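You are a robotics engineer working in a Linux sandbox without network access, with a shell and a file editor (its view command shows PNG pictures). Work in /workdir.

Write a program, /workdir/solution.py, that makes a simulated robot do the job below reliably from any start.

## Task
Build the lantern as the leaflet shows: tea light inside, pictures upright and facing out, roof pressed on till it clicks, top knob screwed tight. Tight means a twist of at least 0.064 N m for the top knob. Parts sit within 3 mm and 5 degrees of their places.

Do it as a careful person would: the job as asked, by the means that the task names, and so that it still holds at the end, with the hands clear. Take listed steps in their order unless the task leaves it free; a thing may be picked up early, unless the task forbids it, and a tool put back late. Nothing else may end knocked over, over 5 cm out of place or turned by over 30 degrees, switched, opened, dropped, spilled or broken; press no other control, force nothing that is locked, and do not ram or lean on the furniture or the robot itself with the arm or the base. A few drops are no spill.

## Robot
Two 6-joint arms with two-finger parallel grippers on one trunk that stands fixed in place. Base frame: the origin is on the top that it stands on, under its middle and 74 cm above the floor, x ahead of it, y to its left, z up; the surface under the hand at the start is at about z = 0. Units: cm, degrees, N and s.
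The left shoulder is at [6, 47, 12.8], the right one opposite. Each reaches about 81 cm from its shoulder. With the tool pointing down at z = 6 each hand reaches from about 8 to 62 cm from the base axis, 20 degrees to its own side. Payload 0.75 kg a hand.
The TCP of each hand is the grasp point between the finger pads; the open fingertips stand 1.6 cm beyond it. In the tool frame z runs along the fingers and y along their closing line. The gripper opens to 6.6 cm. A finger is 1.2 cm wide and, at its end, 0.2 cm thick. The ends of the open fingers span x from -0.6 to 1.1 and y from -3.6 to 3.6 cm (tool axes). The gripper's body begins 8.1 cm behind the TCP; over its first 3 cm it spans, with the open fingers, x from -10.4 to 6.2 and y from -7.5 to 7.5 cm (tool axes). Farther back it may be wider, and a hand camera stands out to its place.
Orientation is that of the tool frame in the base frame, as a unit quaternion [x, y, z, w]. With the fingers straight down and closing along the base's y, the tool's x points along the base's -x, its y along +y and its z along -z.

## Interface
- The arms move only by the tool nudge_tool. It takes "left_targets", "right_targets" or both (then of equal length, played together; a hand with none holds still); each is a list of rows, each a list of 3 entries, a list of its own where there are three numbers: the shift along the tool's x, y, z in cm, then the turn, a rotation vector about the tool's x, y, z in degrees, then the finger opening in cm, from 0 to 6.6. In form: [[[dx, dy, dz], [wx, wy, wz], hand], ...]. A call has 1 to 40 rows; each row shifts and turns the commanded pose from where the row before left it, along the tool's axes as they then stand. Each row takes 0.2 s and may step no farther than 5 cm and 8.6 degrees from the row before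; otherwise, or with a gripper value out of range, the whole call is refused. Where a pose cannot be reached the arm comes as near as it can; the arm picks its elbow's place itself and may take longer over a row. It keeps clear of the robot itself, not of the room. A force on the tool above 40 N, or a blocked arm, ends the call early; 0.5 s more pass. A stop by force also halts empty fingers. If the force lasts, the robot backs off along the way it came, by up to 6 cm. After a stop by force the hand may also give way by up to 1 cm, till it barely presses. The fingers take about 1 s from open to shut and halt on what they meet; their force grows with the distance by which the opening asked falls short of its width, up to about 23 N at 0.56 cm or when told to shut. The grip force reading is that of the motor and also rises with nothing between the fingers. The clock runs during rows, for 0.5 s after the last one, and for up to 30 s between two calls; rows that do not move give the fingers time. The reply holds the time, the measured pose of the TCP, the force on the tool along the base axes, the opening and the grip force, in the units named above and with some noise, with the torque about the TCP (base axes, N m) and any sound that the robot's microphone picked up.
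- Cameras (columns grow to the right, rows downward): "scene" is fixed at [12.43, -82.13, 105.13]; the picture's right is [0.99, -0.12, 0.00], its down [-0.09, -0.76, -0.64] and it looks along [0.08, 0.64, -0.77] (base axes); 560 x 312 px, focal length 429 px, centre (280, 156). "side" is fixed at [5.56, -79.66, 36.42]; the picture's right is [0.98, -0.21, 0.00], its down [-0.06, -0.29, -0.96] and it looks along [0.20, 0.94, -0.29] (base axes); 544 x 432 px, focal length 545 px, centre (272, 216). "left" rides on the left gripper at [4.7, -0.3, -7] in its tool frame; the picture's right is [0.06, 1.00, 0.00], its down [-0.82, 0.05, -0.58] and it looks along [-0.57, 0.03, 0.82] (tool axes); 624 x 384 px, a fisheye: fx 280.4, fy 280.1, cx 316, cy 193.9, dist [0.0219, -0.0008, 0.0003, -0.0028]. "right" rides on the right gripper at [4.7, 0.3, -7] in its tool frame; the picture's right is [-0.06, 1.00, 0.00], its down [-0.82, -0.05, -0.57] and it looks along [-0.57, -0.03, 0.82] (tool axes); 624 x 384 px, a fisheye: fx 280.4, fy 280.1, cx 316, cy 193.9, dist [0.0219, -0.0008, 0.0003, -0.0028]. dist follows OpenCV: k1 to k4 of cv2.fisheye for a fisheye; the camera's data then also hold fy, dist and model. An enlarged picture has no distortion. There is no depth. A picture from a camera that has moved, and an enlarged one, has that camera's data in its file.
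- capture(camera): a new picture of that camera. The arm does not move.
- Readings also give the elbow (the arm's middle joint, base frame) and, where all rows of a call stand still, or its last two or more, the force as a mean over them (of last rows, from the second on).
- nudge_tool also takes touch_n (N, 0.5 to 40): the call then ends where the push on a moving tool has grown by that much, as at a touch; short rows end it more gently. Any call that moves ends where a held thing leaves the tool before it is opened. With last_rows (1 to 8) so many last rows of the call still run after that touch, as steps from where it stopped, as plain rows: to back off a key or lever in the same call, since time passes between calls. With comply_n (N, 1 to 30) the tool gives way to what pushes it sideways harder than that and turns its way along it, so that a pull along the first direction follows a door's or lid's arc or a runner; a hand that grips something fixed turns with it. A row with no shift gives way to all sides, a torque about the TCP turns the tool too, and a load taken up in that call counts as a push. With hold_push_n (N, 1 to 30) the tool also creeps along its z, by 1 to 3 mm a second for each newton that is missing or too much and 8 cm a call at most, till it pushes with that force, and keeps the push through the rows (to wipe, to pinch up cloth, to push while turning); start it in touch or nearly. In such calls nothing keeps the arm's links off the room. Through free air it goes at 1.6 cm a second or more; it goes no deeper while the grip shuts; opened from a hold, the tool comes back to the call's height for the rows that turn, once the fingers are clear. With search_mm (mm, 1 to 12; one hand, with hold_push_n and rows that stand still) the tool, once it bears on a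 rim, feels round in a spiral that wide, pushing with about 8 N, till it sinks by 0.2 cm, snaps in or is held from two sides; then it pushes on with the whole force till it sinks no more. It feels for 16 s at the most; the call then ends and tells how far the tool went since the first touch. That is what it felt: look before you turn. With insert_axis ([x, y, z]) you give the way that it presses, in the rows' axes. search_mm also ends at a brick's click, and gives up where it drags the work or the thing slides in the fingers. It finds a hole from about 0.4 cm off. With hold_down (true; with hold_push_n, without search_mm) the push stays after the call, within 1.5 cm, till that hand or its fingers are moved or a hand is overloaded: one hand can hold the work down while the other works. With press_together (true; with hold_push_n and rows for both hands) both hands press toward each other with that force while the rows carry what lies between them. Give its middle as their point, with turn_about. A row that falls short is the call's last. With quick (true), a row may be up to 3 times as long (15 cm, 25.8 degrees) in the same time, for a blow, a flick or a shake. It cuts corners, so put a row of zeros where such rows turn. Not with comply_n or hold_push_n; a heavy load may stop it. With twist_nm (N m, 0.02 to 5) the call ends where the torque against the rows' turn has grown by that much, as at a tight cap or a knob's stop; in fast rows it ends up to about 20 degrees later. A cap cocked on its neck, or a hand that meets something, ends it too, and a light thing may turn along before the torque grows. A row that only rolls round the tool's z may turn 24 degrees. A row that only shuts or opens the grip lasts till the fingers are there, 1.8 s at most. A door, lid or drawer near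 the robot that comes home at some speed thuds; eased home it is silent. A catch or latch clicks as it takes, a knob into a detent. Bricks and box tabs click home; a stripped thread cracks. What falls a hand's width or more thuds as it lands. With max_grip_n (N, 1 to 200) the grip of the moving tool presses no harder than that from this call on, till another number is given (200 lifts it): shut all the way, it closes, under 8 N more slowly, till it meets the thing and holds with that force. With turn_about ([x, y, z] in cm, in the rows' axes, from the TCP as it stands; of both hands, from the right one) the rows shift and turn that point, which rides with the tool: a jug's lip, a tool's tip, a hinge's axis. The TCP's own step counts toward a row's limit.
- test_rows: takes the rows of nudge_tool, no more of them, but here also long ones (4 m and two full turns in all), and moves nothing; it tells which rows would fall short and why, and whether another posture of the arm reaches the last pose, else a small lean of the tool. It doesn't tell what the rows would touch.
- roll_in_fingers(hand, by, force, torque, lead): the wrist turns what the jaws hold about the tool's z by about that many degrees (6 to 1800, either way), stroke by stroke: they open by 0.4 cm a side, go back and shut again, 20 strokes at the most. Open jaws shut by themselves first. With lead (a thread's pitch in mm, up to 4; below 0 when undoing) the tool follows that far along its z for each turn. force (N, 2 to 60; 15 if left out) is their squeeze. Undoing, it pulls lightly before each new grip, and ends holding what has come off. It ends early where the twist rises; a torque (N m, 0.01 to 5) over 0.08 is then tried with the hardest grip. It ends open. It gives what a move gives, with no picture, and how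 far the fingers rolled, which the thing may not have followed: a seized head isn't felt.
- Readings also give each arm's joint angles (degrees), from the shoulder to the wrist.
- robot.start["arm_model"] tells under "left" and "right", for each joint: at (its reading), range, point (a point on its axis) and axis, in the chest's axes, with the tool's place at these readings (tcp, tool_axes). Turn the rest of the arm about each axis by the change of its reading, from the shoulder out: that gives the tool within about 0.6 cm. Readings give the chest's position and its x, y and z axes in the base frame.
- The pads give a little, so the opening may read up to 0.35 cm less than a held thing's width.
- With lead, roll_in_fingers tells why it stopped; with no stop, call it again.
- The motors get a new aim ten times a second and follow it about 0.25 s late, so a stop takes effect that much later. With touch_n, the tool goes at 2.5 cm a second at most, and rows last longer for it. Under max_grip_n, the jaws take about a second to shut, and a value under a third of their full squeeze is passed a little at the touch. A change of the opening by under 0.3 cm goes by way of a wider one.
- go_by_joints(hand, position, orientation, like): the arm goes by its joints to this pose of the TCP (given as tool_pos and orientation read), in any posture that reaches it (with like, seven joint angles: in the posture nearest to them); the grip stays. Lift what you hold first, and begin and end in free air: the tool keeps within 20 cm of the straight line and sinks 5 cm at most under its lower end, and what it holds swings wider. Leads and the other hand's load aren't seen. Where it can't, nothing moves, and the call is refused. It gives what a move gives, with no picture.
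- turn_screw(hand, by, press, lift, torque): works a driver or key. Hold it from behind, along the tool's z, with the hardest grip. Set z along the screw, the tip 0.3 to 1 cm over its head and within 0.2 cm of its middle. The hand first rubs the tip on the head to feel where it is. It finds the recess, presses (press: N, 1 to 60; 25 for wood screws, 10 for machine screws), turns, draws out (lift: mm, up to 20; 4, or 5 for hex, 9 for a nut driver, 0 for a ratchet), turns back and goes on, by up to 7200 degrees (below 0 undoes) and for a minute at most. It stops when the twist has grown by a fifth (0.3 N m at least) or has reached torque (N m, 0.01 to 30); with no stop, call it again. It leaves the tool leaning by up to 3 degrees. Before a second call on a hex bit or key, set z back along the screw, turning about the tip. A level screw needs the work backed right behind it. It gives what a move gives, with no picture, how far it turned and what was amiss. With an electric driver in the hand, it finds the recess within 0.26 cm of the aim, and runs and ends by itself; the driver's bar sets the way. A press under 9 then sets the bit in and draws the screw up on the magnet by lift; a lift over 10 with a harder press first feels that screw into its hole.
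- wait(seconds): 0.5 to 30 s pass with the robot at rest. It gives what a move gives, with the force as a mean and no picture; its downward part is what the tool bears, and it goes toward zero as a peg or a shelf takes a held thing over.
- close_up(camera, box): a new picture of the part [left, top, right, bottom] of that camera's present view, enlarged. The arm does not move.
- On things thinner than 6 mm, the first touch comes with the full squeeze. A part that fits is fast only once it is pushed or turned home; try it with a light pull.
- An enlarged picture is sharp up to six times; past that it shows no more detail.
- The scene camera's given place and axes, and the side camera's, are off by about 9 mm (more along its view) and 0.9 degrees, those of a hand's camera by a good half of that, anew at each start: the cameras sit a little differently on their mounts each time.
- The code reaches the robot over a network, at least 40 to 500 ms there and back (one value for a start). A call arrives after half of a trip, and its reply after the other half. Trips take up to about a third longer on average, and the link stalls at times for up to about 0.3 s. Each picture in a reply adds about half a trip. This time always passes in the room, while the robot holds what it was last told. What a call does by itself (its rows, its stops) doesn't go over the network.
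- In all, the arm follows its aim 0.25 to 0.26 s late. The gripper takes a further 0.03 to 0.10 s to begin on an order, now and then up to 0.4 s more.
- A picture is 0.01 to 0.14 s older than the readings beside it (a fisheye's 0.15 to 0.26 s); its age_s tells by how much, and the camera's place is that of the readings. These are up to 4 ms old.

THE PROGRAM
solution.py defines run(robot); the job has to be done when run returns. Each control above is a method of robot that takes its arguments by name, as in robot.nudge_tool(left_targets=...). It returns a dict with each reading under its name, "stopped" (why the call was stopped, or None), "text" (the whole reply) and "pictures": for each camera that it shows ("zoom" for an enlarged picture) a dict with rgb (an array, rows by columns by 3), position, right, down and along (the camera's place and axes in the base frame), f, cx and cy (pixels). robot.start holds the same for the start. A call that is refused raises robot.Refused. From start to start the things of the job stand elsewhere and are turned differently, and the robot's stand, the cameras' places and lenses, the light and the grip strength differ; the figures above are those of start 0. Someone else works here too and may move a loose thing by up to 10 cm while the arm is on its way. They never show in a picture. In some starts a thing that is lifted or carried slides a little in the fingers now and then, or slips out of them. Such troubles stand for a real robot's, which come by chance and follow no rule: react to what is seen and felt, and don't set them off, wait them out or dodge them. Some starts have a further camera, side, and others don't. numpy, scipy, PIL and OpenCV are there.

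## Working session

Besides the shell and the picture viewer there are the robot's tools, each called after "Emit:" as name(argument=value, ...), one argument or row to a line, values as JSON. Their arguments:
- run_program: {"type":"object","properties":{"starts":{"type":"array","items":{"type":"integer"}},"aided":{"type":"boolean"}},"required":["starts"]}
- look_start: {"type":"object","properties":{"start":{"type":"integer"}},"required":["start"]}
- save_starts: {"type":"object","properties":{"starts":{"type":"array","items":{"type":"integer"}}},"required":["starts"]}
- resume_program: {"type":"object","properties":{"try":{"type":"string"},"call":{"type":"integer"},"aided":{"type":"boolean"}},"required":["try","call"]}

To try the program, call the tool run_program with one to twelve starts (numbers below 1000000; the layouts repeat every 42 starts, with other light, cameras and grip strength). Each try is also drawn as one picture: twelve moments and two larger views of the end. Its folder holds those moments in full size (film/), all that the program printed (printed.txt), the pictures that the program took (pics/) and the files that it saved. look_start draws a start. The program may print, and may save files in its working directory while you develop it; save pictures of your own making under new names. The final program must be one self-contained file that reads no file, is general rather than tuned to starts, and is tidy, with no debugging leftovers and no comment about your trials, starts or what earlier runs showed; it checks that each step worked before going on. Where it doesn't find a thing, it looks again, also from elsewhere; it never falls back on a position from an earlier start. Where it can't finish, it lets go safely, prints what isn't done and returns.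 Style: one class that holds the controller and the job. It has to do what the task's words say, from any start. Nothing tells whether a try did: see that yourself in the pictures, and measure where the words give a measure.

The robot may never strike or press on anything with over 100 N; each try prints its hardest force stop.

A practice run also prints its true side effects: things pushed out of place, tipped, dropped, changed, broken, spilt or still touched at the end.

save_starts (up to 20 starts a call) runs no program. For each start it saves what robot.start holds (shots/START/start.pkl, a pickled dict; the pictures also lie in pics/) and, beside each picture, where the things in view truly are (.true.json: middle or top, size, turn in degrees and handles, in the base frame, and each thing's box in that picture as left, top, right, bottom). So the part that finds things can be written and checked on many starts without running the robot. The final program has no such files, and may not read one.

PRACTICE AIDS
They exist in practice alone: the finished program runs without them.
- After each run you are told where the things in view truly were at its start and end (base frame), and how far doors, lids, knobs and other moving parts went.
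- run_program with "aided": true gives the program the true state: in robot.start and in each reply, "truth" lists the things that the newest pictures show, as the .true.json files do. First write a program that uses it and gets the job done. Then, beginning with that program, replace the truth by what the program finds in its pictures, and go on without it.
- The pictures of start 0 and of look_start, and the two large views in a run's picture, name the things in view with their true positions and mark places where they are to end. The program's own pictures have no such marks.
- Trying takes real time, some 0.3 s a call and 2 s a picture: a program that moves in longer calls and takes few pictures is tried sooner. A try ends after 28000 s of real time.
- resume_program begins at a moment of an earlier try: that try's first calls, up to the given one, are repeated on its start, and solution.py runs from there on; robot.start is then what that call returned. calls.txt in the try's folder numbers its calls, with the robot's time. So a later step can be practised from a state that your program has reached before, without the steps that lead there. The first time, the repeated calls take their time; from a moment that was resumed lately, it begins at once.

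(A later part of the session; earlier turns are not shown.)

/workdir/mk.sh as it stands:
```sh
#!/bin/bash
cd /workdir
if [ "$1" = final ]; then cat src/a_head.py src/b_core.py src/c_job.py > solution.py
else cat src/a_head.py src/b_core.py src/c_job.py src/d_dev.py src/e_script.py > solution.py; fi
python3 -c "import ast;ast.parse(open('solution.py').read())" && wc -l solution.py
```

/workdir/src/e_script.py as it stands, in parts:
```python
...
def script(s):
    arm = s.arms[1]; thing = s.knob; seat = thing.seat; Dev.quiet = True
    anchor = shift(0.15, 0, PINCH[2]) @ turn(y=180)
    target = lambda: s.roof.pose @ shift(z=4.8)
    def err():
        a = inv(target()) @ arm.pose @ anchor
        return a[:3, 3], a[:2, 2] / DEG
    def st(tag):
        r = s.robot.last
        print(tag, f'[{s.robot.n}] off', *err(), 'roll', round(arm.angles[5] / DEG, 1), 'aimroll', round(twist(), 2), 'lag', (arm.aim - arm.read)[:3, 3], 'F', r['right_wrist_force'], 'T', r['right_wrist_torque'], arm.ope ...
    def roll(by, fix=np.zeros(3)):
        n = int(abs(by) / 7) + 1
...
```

```bash
cd /workdir && grep -v "^open\|^back" runs/024_start0/printed.txt | cut -c1-500 | awk 'NR<75 || NR%4==0 || /tight|knob|heard/'
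```

```text
ease [353] off [-0.   -0.07  0.6 ] [0.1  0.25] roll -5.1 aimroll 0.14 lag [ 0.09 -0.01 -0.03] F [-5.1, -9.5, -3.9] T [0.41, 0.04, -0.01] 2.47
roll 150 [354] off [0.06 0.11 0.42] [-0.08  0.16] roll 144.5 aimroll 0.55 lag [ 0.04 -0.23  0.02] F [2.7, 8.9, 8.5] T [-0.22, 0.01, 0.06] 2.47
seen [358] off [ 0.26 -0.37  0.45] [-0.01  0.71] roll 4.9 aimroll -0.21 lag [-0.3   0.19  0.12] F [0.8, -0.9, 0.8] T [-0.22, 0.05, -0.02] 3.99
     knob [-0.   -0.03  5.26 -0.32 -0.15 70.06]
seen [361] off [ 0.22 -0.02  0.  ] [-0.67  0.67] roll -134.6 aimroll -0.34 lag [-0.38  0.01  0.31] F [0.6, 2.8, 0.4] T [-0.02, -0.02, -0.02] 3.99
     knob [ 0.02 -0.01  5.35 -0.2   0.05 70.14]
shut [362] off [ 0.21  0.01 -0.12] [-0.78  0.64] roll -134.7 aimroll -0.22 lag [-0.37 -0.02  0.44] F [5.0, 9.4, 4.2] T [-0.31, 0.13, -0.01] 2.49
roll 290 [363] off [-0.13  0.01 -0.12] [-0.16  0.84] roll 4.3 aimroll 0.96 lag [-0.    0.04  0.37] F [-4.6, -11.3, -0.9] T [0.03, 0.06, 0.12] 2.49
roll 430 [364] off [-0.08  0.25 -0.19] [-0.02  0.72] roll 143.7 aimroll 1.52 lag [-0.05 -0.2   0.42] F [1.4, 4.9, 0.7] T [0.1, 0.22, 0.21] 2.5
seen [368] off [ 0.13 -0.2   0.04] [0.09 0.72] roll 5.3 aimroll -0.38 lag [-0.3   0.15  0.4 ] F [-3.7, -10.2, -3.3] T [0.14, -0.19, -0.06] 4.04
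     knob [ 0.   -0.03  5.16 -0.07 -0.02 70.25]
seen [371] off [ 0.16  0.05 -0.16] [-0.49  0.81] roll -134.4 aimroll -0.48 lag [-0.4   0.    0.56] F [1.2, 2.1, -0.5] T [0.08, 0.04, -0.02] 4.04
     knob [ 0.03 -0.01  5.28  0.02  0.1  70.26]
shut [372] off [ 0.3   0.11 -0.07] [-0.65  0.55] roll -134.6 aimroll -0.45 lag [-0.54 -0.05  0.47] F [2.1, 3.5, -0.2] T [0.28, -0.04, -0.05] 2.45
roll 570 [373] off [-0.18 -0.1  -0.1 ] [0.12 1.15] roll 4.1 aimroll 1.1 lag [-0.03  0.14  0.44] F [-4.9, -10.9, 0.0] T [-0.11, 0.14, 0.16] 2.42
roll 710 [374] off [-0.18  0.34 -0.15] [-0.11  0.25] roll 144.7 aimroll 0.63 lag [-0.02 -0.28  0.47] F [4.9, 11.5, 3.9] T [0.05, 0.28, 0.06] 2.43
seen [378] off [ 0.2  -0.14  0.39] [-0.2   0.43] roll 5.2 aimroll -0.27 lag [-0.38  0.1   0.13] F [1.7, 0.8, 2.2] T [-0.2, 0.05, 0.01] 4.04
     knob [-0.03 -0.04  5.06 -0.02  0.02 70.01]
seen [381] off [ 0.23 -0.07 -0.18] [-0.56  0.93] roll -134.9 aimroll -0.01 lag [-0.46  0.06  0.5 ] F [2.1, 6.3, 1.3] T [-0.14, -0.07, -0.03] 4.04
     knob [ 0.01 -0.01  5.18  0.08  0.16 69.98]
shut [382] off [ 0.27 -0.09 -0.17] [-0.55  0.92] roll -134.6 aimroll -0.35 lag [-0.5   0.08  0.49] F [1.2, 1.7, 0.5] T [0.03, 0.01, -0.05] 3.21
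  [383] nudge_tool: stopped in row 11 (right hand): the held thing left the tool; the commanded pose is now the measured one stopped in row 11 (right hand): the held thing left the tool; the commanded pose is now the measured one
Traceback (most recent call last):
  File "solution.py", line 1127, in run
    script(s)
    ~~~~~~^^^
  File "solution.py", line 1155, in script
    roll(by); total += by; st(f'roll {total}')
    ~~~~^^^^
  File "solution.py", line 1146, in roll
    s.send(arm, [shift(*fix * k / n) @ arm.aim @ shift(0.15) @ turn(z=by * k / n) @ shift(-0.15) for k in range(1, n + 1)])
    ~~~~~~^^^^^^^^^^^^^^^^^^^^^^^^^^^^^^^^^^^^^^^^^^^^^^^^^^^^^^^^^^^^^^^^^^^^^^^^^^^^^^^^^^^^^^^^^^^^^^^^^^^^^^^^^^^^^^^^^
  File "solution.py", line 767, in send
    raise RuntimeError(f"the {arm.name} arm was stopped")
RuntimeError: the right arm was stopped

calls 383 pictures 12 cpu 2 clock 521.5
```

```bash
cd /workdir && sed -i 's/shift(0.15, 0, PINCH\[2\])/shift(0.0, 0, PINCH[2])/; s/shift(z=4.8)/shift(z=5.1)/; s/ @ shift(0.15) @ turn(z=by \* k \/ n) @ shift(-0.15)/ @ turn(z=by * k \/ n)/' src/e_script.py && ./mk.sh
```

```text
1169 solution.py
```

Emit:
resume_program(
  try="021_start0",
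  call=352,
  aided=true,
)

```text
start 0: the program ran to its end; ended at 721 s after 176 calls; force stops 0; side effects: none; picture: runs/025_start0/film.png
truly, at the start (base frame, cm): electric tea light middle [20.2, 13.3, 2.0], turned -21.0 degrees; picture panel middle [29.5, 25.0, 4.4], turned -90.0 degrees; picture panel middle [29.5, 15.0, 4.4], turned -90.0 degrees; picture panel middle [29.5, -15.0, 4.4], turned -90.0 degrees; picture panel middle [29.5, -25.0, 4.4], turned -90.0 degrees; lantern roof middle [19.6, 35.7, 2.8], turned -87.0 degrees; top knob middle [21.4, -32.0, 1.7], turned -175.0 degrees; lantern frame middle [24.5, 0.0, 5.1], turned -90.0 degrees; leaflet middle [56.3, -7.1, 13.3], turned -93.0 degrees
truly, at the end (base frame, cm): picture panel middle [24.5, 3.8, 5.8], turned 179.0 degrees; picture panel middle [24.5, -3.8, 5.8], turned -1.0 degrees; picture panel middle [20.7, 0.1, 5.8], turned -91.0 degrees; lantern roof middle [24.5, 0.1, 11.9], turned -1.0 degrees; top knob middle [24.5, 0.1, 15.4], turned -106.0 degrees; lantern frame middle [24.5, 0.0, 5.1], turned -91.0 degrees; leaflet middle [56.3, -7.1, 13.3], turned -93.0 degrees
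68] roll -88.3 aimroll 1.36 lag [-0.76 -0.07  0.21] F [1.6, 4.6, 2.7] T [-0.18, 0.14, 0.16] 2.48
roll 2162 [513] off [ 0.13 -0.06  0.05] [-0.43  0.73] roll -84.2 aimroll 1.24 lag [-0.76 -0.08  0.21] F [4.5, 9.6, 5.4] T [-0.32, 0.2, 0.16] 2.48
roll 2166 [514] off [ 0.11 -0.09  0.05] [-0.32  0.74] roll -80.8 aimroll 1.82 lag [-0.75 -0.06  0.21] F [0.0, -1.8, 0.6] T [-0.13, 0.14, 0.26] 2.48
== checkpoint tight call 514 clock 708.4
tight [515] off [ 0.11 -0.    0.07] [-0.47  0.62] roll -79.1 aimroll 1.77 lag [-0.74 -0.14  0.19] F [5.5, 11.7, 6.6] T [-0.21, 0.16, 0.26] 2.47
tight [516] off [ 0.07 -0.02  0.05] [-0.35  0.66] roll -77.3 aimroll 1.45 lag [-0.71 -0.12  0.2 ] F [-0.6, 0.1, 0.0] T [0.27, -0.21, 0.17] 2.51
tight [517] off [0.07 0.02 0.05] [-0.39  0.53] roll -76.1 aimroll 1.76 lag [-0.7  -0.16  0.2 ] F [4.6, 10.5, 7.9] T [-0.28, 0.17, 0.2] 2.51
tight [518] off [ 0.01 -0.02  0.06] [-0.34  0.71] roll -74.5 aimroll 1.66 lag [-0.64 -0.13  0.19] F [-4.2, -9.7, -0.8] T [0.29, -0.23, 0.17] 2.47
tight [519] off [0.04 0.04 0.07] [-0.39  0.57] roll -73.2 aimroll 1.86 lag [-0.67 -0.18  0.18] F [3.2, 6.2, 3.0] T [-0.1, 0.1, 0.31] 2.47
tight [520] off [0.04 0.02 0.07] [-0.51  0.59] roll -72.2 aimroll 2.38 lag [-0.67 -0.16  0.19] F [-3.2, -6.3, -0.3] T [0.3, -0.01, 0.32] 2.48
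  [521] nudge_tool: None heard: pop
tight [521] off [ 0.04 -0.03  0.07] [-0.33  0.74] roll -70.7 aimroll 2.39 lag [-0.68 -0.12  0.18] F [-3.6, -9.0, -0.1] T [0.2, -0.23, 0.3] 2.48
tight [522] off [ 0.06 -0.04  0.06] [-0.24  0.67] roll -69.5 aimroll 2.55 lag [-0.7  -0.11  0.19] F [0.1, -1.3, 0.0] T [-0.14, -0.07, 0.32] 2.48
tight [523] off [ 0.09 -0.07  0.07] [-0.47  0.71] roll -67.7 aimroll 2.3 lag [-0.72 -0.08  0.19] F [-4.0, -11.9, 0.6] T [0.31, 0.0, 0.33] 2.48
tight [524] off [ 0.12 -0.06  0.08] [-0.48  0.68] roll -66.2 aimroll 2.32 lag [-0.75 -0.08  0.18] F [-0.6, -1.2, 0.3] T [-0.16, -0.06, 0.28] 2.48
tight [525] off [ 0.13 -0.11  0.07] [-0.23  0.67] roll -64.8 aimroll 2.32 lag [-0.77 -0.04  0.18] F [0.8, 0.9, 3.4] T [-0.27, 0.04, 0.32] 2.48
tight [526] off [ 0.15 -0.16  0.08] [-0.37  0.91] roll -62.0 aimroll 1.05 lag [-0.78  0.01  0.18] F [-3.6, -9.4, -0.8] T [0.29, 0.0, 0.14] 2.45
open [527] off [ 0.19 -0.08  0.08] [-0.48  0.68] roll -61.0 aimroll 0.03 lag [-0.82 -0.06  0.18] F [1.8, 4.5, 2.1] T [-0.21, 0.13, 0.05] 3.95
[{'name': 'top knob', 'centre': [24.5, 0.1, 15.4], 'size': [2.6, 2.6, 3.4], 'yaw': -106.0, 'tilt': 0, 'foot_top_z': [13.7, 17.1]}]
calls 528 pictures 32 cpu 7 clock 721.3
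```

```bash
cd /workdir && grep -v "^open\|^back\|^seen" runs/025_start0/printed.txt | cut -c1-500 | awk 'NR<42 || NR%6==0 || /tight|knob|heard/'
```

```text
ease [353] off [0.05 0.08 0.3 ] [0.08 0.09] roll -5.1 aimroll 0.15 lag [ 0.09 -0.01 -0.03] F [-5.6, -10.4, -4.3] T [0.4, 0.02, 0.0] 2.47
roll 150 [354] off [0.1  0.07 0.15] [-0.1   0.32] roll 144.6 aimroll 0.55 lag [ 0.04 -0.05  0.  ] F [-0.9, 0.8, 6.4] T [-0.12, 0.16, 0.05] 2.47
     knob [-0.01 -0.02  5.25 -0.11 -0.11 69.99]
     knob [ 0.   -0.01  5.28 -0.04 -0.1  70.06]
shut [362] off [0.24 0.03 0.  ] [-0.81  0.38] roll -134.9 aimroll -0.11 lag [-0.32 -0.12  0.16] F [2.7, 5.0, 2.8] T [-0.09, 0.1, -0.01] 2.49
roll 290 [363] off [-0.03 -0.01 -0.05] [-0.11  0.7 ] roll 4.5 aimroll 0.71 lag [-0.03 -0.04  0.14] F [-3.5, -9.5, 0.6] T [0.17, 0.11, 0.04] 2.49
roll 430 [364] off [-0.    0.16 -0.14] [-0.11  0.57] roll 144.8 aimroll 0.46 lag [-0.06 -0.2   0.23] F [-0.1, 1.2, -0.4] T [-0.09, 0.23, 0.04] 2.49
     knob [ 0.02 -0.02  5.17 -0.1  -0.12 69.95]
     knob [ 0.01 -0.02  5.19 -0.11 -0.2  70.13]
shut [372] off [ 0.25  0.09 -0.01] [-0.78  0.47] roll -135.1 aimroll 0.11 lag [-0.45 -0.14  0.29] F [2.6, 6.3, 4.3] T [-0.24, 0.16, -0.03] 2.45
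roll 570 [373] off [-0.01  0.07 -0.03] [-0.14  0.67] roll 4.7 aimroll 0.55 lag [-0.17 -0.15  0.24] F [-0.7, 0.1, 3.5] T [-0.06, 0.13, 0.03] 2.47
roll 710 [374] off [ 0.    0.11 -0.16] [-0.08  0.64] roll 144.7 aimroll 0.46 lag [-0.18 -0.19  0.36] F [2.2, 5.0, 1.4] T [-0.19, 0.37, 0.05] 2.47
     knob [ 0.   -0.02  5.08  0.02 -0.14 70.  ]
     knob [ 0.   -0.02  5.09  0.   -0.15 70.05]
shut [382] off [ 0.28  0.08 -0.08] [-0.75  0.5 ] roll -134.8 aimroll -0.22 lag [-0.62 -0.25  0.38] F [4.4, 9.7, 5.2] T [-0.23, 0.11, 0.01] 2.52
roll 850 [383] off [-0.01  0.03 -0.08] [-0.33  0.68] roll 5.1 aimroll 0.2 lag [-0.32 -0.23  0.33] F [0.0, 1.7, 1.4] T [0.02, 0.12, 0.05] 2.46
roll 990 [384] off [-0.03  0.08 -0.18] [-0.18  0.53] roll 144.7 aimroll 0.46 lag [-0.31 -0.27  0.42] F [1.9, 4.1, 1.3] T [-0.02, 0.28, -0.02] 2.46
     knob [ 0.   -0.04  4.97 -0.01 -0.13 70.1 ]
     knob [ 0.   -0.02  5.    0.06 -0.04 70.17]
shut [392] off [ 0.13  0.01 -0.28] [-0.68  0.47] roll -134.9 aimroll -0.11 lag [-0.51 -0.11  0.7 ] F [4.5, 11.0, 4.1] T [-0.22, 0.12, -0.01] 2.45
roll 1130 [393] off [-0.1  -0.06 -0.25] [-0.16  0.8 ] roll 4.8 aimroll 0.45 lag [-0.28 -0.1   0.62] F [1.0, 4.7, -0.9] T [-0.22, 0.19, 0.07] 2.45
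roll 1270 [394] off [-0.05 -0.01 -0.33] [-0.15  0.77] roll 144.8 aimroll 0.37 lag [-0.33 -0.15  0.69] F [-3.8, -9.2, 0.2] T [0.31, 0.01, 0.02] 2.45
     knob [ 0.02 -0.01  4.91  0.05  0.   70.18]
     knob [-0.   -0.02  4.92 -0.03 -0.13 70.2 ]
shut [402] off [ 0.09 -0.09  0.02] [-0.44  0.85] roll -135.1 aimroll 0.1 lag [-0.53  0.03  0.54] F [-3.1, -5.9, 0.2] T [0.13, 0.02, 0.01] 2.49
roll 1410 [403] off [-0.06 -0.01 -0.04] [-0.1  0.7] roll 4.6 aimroll 0.55 lag [-0.35 -0.09  0.56] F [-0.6, 1.1, 0.5] T [-0.1, 0.13, 0.06] 2.48
roll 1550 [404] off [-0.06  0.06 -0.1 ] [-0.14  0.6 ] roll 145.1 aimroll 0.12 lag [-0.35 -0.16  0.62] F [1.0, 3.8, -0.1] T [0.17, 0.2, 0.02] 2.48
     knob [-0.01 -0.04  4.79  0.07 -0.17 70.06]
     knob [ 0.   -0.02  4.82  0.02 -0.33 70.04]
shut [412] off [0.2  0.09 0.15] [-0.47  0.33] roll -134.9 aimroll -0.11 lag [-0.68 -0.12  0.46] F [2.8, 7.9, 4.1] T [-0.17, 0.15, 0.02] 2.51
roll 1690 [413] off [-0.07 -0.    0.08] [-0.13  0.54] roll 4.5 aimroll 0.71 lag [-0.4  -0.09  0.48] F [-0.1, 1.3, 0.6] T [-0.1, -0.01, 0.05] 2.51
roll 1830 [414] off [-0.09  0.03  0.03] [-0.05  0.53] roll 144.8 aimroll 0.37 lag [-0.38 -0.12  0.53] F [-3.6, -8.1, -0.2] T [0.22, 0.17, 0.0] 2.51
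     knob [ 0.01 -0.02  4.72  0.07 -0.17 70.03]
     knob [-0.01 -0.02  4.72  0.08 -0.32 70.04]
shut [422] off [0.21 0.07 0.22] [-0.62  0.45] roll -134.8 aimroll -0.11 lag [-0.7  -0.15  0.19] F [-1.5, -4.5, 0.0] T [0.22, 0.01, -0.01] 2.47
== checkpoint near7 call 422 clock 613.7
roll 1834 [423] off [0.2  0.06 0.22] [-0.56  0.51] roll -131.2 aimroll 0.29 lag [-0.7  -0.14  0.19] F [0.3, 3.0, 0.5] T [0.18, 0.01, 0.05] 2.47
roll 1838 [424] off [0.2  0.06 0.22] [-0.47  0.45] roll -127.7 aimroll 0.69 lag [-0.7  -0.14  0.19] F [2.2, 5.5, 3.3] T [-0.13, -0.03, 0.02] 2.47
roll 1842 [425] off [0.2  0.04 0.22] [-0.4   0.49] roll -123.4 aimroll 0.42 lag [-0.71 -0.13  0.19] F [0.4, 1.4, 1.3] T [-0.01, 0.17, 0.02] 2.47
roll 1846 [426] off [0.21 0.04 0.21] [-0.44  0.4 ] roll -119.5 aimroll 0.51 lag [-0.72 -0.13  0.19] F [2.0, 6.5, 4.7] T [-0.15, -0.01, 0.01] 2.47
roll 1850 [427] off [0.21 0.03 0.21] [-0.48  0.42] roll -115.4 aimroll 0.38 lag [-0.72 -0.12  0.19] F [-1.5, -2.2, -0.2] T [0.03, -0.13, 0.04] 2.47
roll 1854 [428] off [0.21 0.03 0.21] [-0.41  0.46] roll -111.5 aimroll 0.48 lag [-0.72 -0.12  0.19] F [0.9, 3.2, 1.9] T [-0.12, 0.23, 0.05] 2.47
roll 1878 [434] off [ 0.22 -0.03  0.19] [-0.45  0.6 ] roll -87.2 aimroll 0.19 lag [-0.73 -0.08  0.21] F [1.5, 2.1, 1.7] T [-0.01, -0.06, 0.03] 2.47
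roll 1902 [440] off [ 0.17 -0.1   0.14] [-0.39  0.61] roll -63.7 aimroll 0.7 lag [-0.69 -0.01  0.25] F [-1.0, -1.1, 1.0] T [0.08, -0.13, 0.05] 2.47
roll 1926 [446] off [ 0.08 -0.1   0.18] [-0.28  0.67] roll -39.3 aimroll 0.38 lag [-0.6  -0.02  0.21] F [0.4, -0.4, 1.4] T [-0.25, 0.21, 0.05] 2.47
roll 1950 [452] off [ 0.01 -0.04  0.16] [-0.23  0.63] roll -15.2 aimroll 0.4 lag [-0.53 -0.08  0.23] F [-4.5, -9.3, -0.1] T [0.19, 0.1, -0.01] 2.47
roll 1974 [458] off [-0.07  0.04  0.18] [-0.3   0.64] roll 8.6 aimroll 0.7 lag [-0.45 -0.16  0.21] F [-1.4, -4.6, 0.9] T [0.13, 0.07, 0.04] 2.47
roll 1998 [464] off [-0.12  0.06  0.17] [-0.35  0.45] roll 32.8 aimroll 0.54 lag [-0.4  -0.18  0.22] F [-3.6, -6.3, -0.5] T [0.24, 0.07, 0.01] 2.47
roll 2022 [470] off [-0.14  0.08  0.13] [-0.16  0.49] roll 56.6 aimroll 0.76 lag [-0.39 -0.2   0.25] F [-2.5, -3.7, -0.4] T [0.0, 0.11, 0.03] 2.47
roll 2046 [476] off [-0.16  0.09  0.1 ] [-0.2   0.51] roll 80.6 aimroll 0.75 lag [-0.37 -0.21  0.28] F [-2.7, -3.4, 0.3] T [0.25, 0.06, 0.02] 2.47
roll 2070 [482] off [-0.13  0.09  0.08] [-0.21  0.61] roll 104.7 aimroll 0.64 lag [-0.4  -0.21  0.3 ] F [-5.3, -10.4, -0.7] T [0.34, 0.07, -0.01] 2.47
roll 2094 [488] off [-0.07  0.06  0.13] [-0.33  0.64] roll 128.6 aimroll 0.7 lag [-0.45 -0.18  0.26] F [-4.7, -10.9, 0.0] T [0.32, 0.04, 0.05] 2.47
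     knob [ 0.02  0.01  4.66  0.07 -0.36 70.1 ]
     knob [ 0.   -0.01  4.66 -0.16 -0.29 70.11]
== checkpoint near8 call 498 clock 692.9
roll 2126 [504] off [0.18 0.01 0.06] [-0.45  0.57] roll -119.5 aimroll 0.5 lag [-0.82 -0.14  0.2 ] F [1.4, 2.8, 1.3] T [0.09, 0.12, 0.08] 2.48
roll 2150 [510] off [ 0.13 -0.05  0.05] [-0.39  0.64] roll -95.9 aimroll 0.94 lag [-0.77 -0.09  0.21] F [4.1, 9.5, 6.4] T [-0.35, 0.26, 0.11] 2.48
== checkpoint tight call 514 clock 708.4
tight [515] off [ 0.11 -0.    0.07] [-0.47  0.62] roll -79.1 aimroll 1.77 lag [-0.74 -0.14  0.19] F [5.5, 11.7, 6.6] T [-0.21, 0.16, 0.26] 2.47
tight [516] off [ 0.07 -0.02  0.05] [-0.35  0.66] roll -77.3 aimroll 1.45 lag [-0.71 -0.12  0.2 ] F [-0.6, 0.1, 0.0] T [0.27, -0.21, 0.17] 2.51
tight [517] off [0.07 0.02 0.05] [-0.39  0.53] roll -76.1 aimroll 1.76 lag [-0.7  -0.16  0.2 ] F [4.6, 10.5, 7.9] T [-0.28, 0.17, 0.2] 2.51
tight [518] off [ 0.01 -0.02  0.06] [-0.34  0.71] roll -74.5 aimroll 1.66 lag [-0.64 -0.13  0.19] F [-4.2, -9.7, -0.8] T [0.29, -0.23, 0.17] 2.47
tight [519] off [0.04 0.04 0.07] [-0.39  0.57] roll -73.2 aimroll 1.86 lag [-0.67 -0.18  0.18] F [3.2, 6.2, 3.0] T [-0.1, 0.1, 0.31] 2.47
tight [520] off [0.04 0.02 0.07] [-0.51  0.59] roll -72.2 aimroll 2.38 lag [-0.67 -0.16  0.19] F [-3.2, -6.3, -0.3] T [0.3, -0.01, 0.32] 2.48
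  [521] nudge_tool: None heard: pop
tight [521] off [ 0.04 -0.03  0.07] [-0.33  0.74] roll -70.7 aimroll 2.39 lag [-0.68 -0.12  0.18] F [-3.6, -9.0, -0.1] T [0.2, -0.23, 0.3] 2.48
tight [522] off [ 0.06 -0.04  0.06] [-0.24  0.67] roll -69.5 aimroll 2.55 lag [-0.7  -0.11  0.19] F [0.1, -1.3, 0.0] T [-0.14, -0.07, 0.32] 2.48
tight [523] off [ 0.09 -0.07  0.07] [-0.47  0.71] roll -67.7 aimroll 2.3 lag [-0.72 -0.08  0.19] F [-4.0, -11.9, 0.6] T [0.31, 0.0, 0.33] 2.48
tight [524] off [ 0.12 -0.06  0.08] [-0.48  0.68] roll -66.2 aimroll 2.32 lag [-0.75 -0.08  0.18] F [-0.6, -1.2, 0.3] T [-0.16, -0.06, 0.28] 2.48
tight [525] off [ 0.13 -0.11  0.07] [-0.23  0.67] roll -64.8 aimroll 2.32 lag [-0.77 -0.04  0.18] F [0.8, 0.9, 3.4] T [-0.27, 0.04, 0.32] 2.48
tight [526] off [ 0.15 -0.16  0.08] [-0.37  0.91] roll -62.0 aimroll 1.05 lag [-0.78  0.01  0.18] F [-3.6, -9.4, -0.8] T [0.29, 0.0, 0.14] 2.45
[{'name': 'top knob', 'centre': [24.5, 0.1, 15.4], 'size': [2.6, 2.6, 3.4], 'yaw': -106.0, 'tilt': 0, 'foot_top_z': [13.7, 17.1]}]
```

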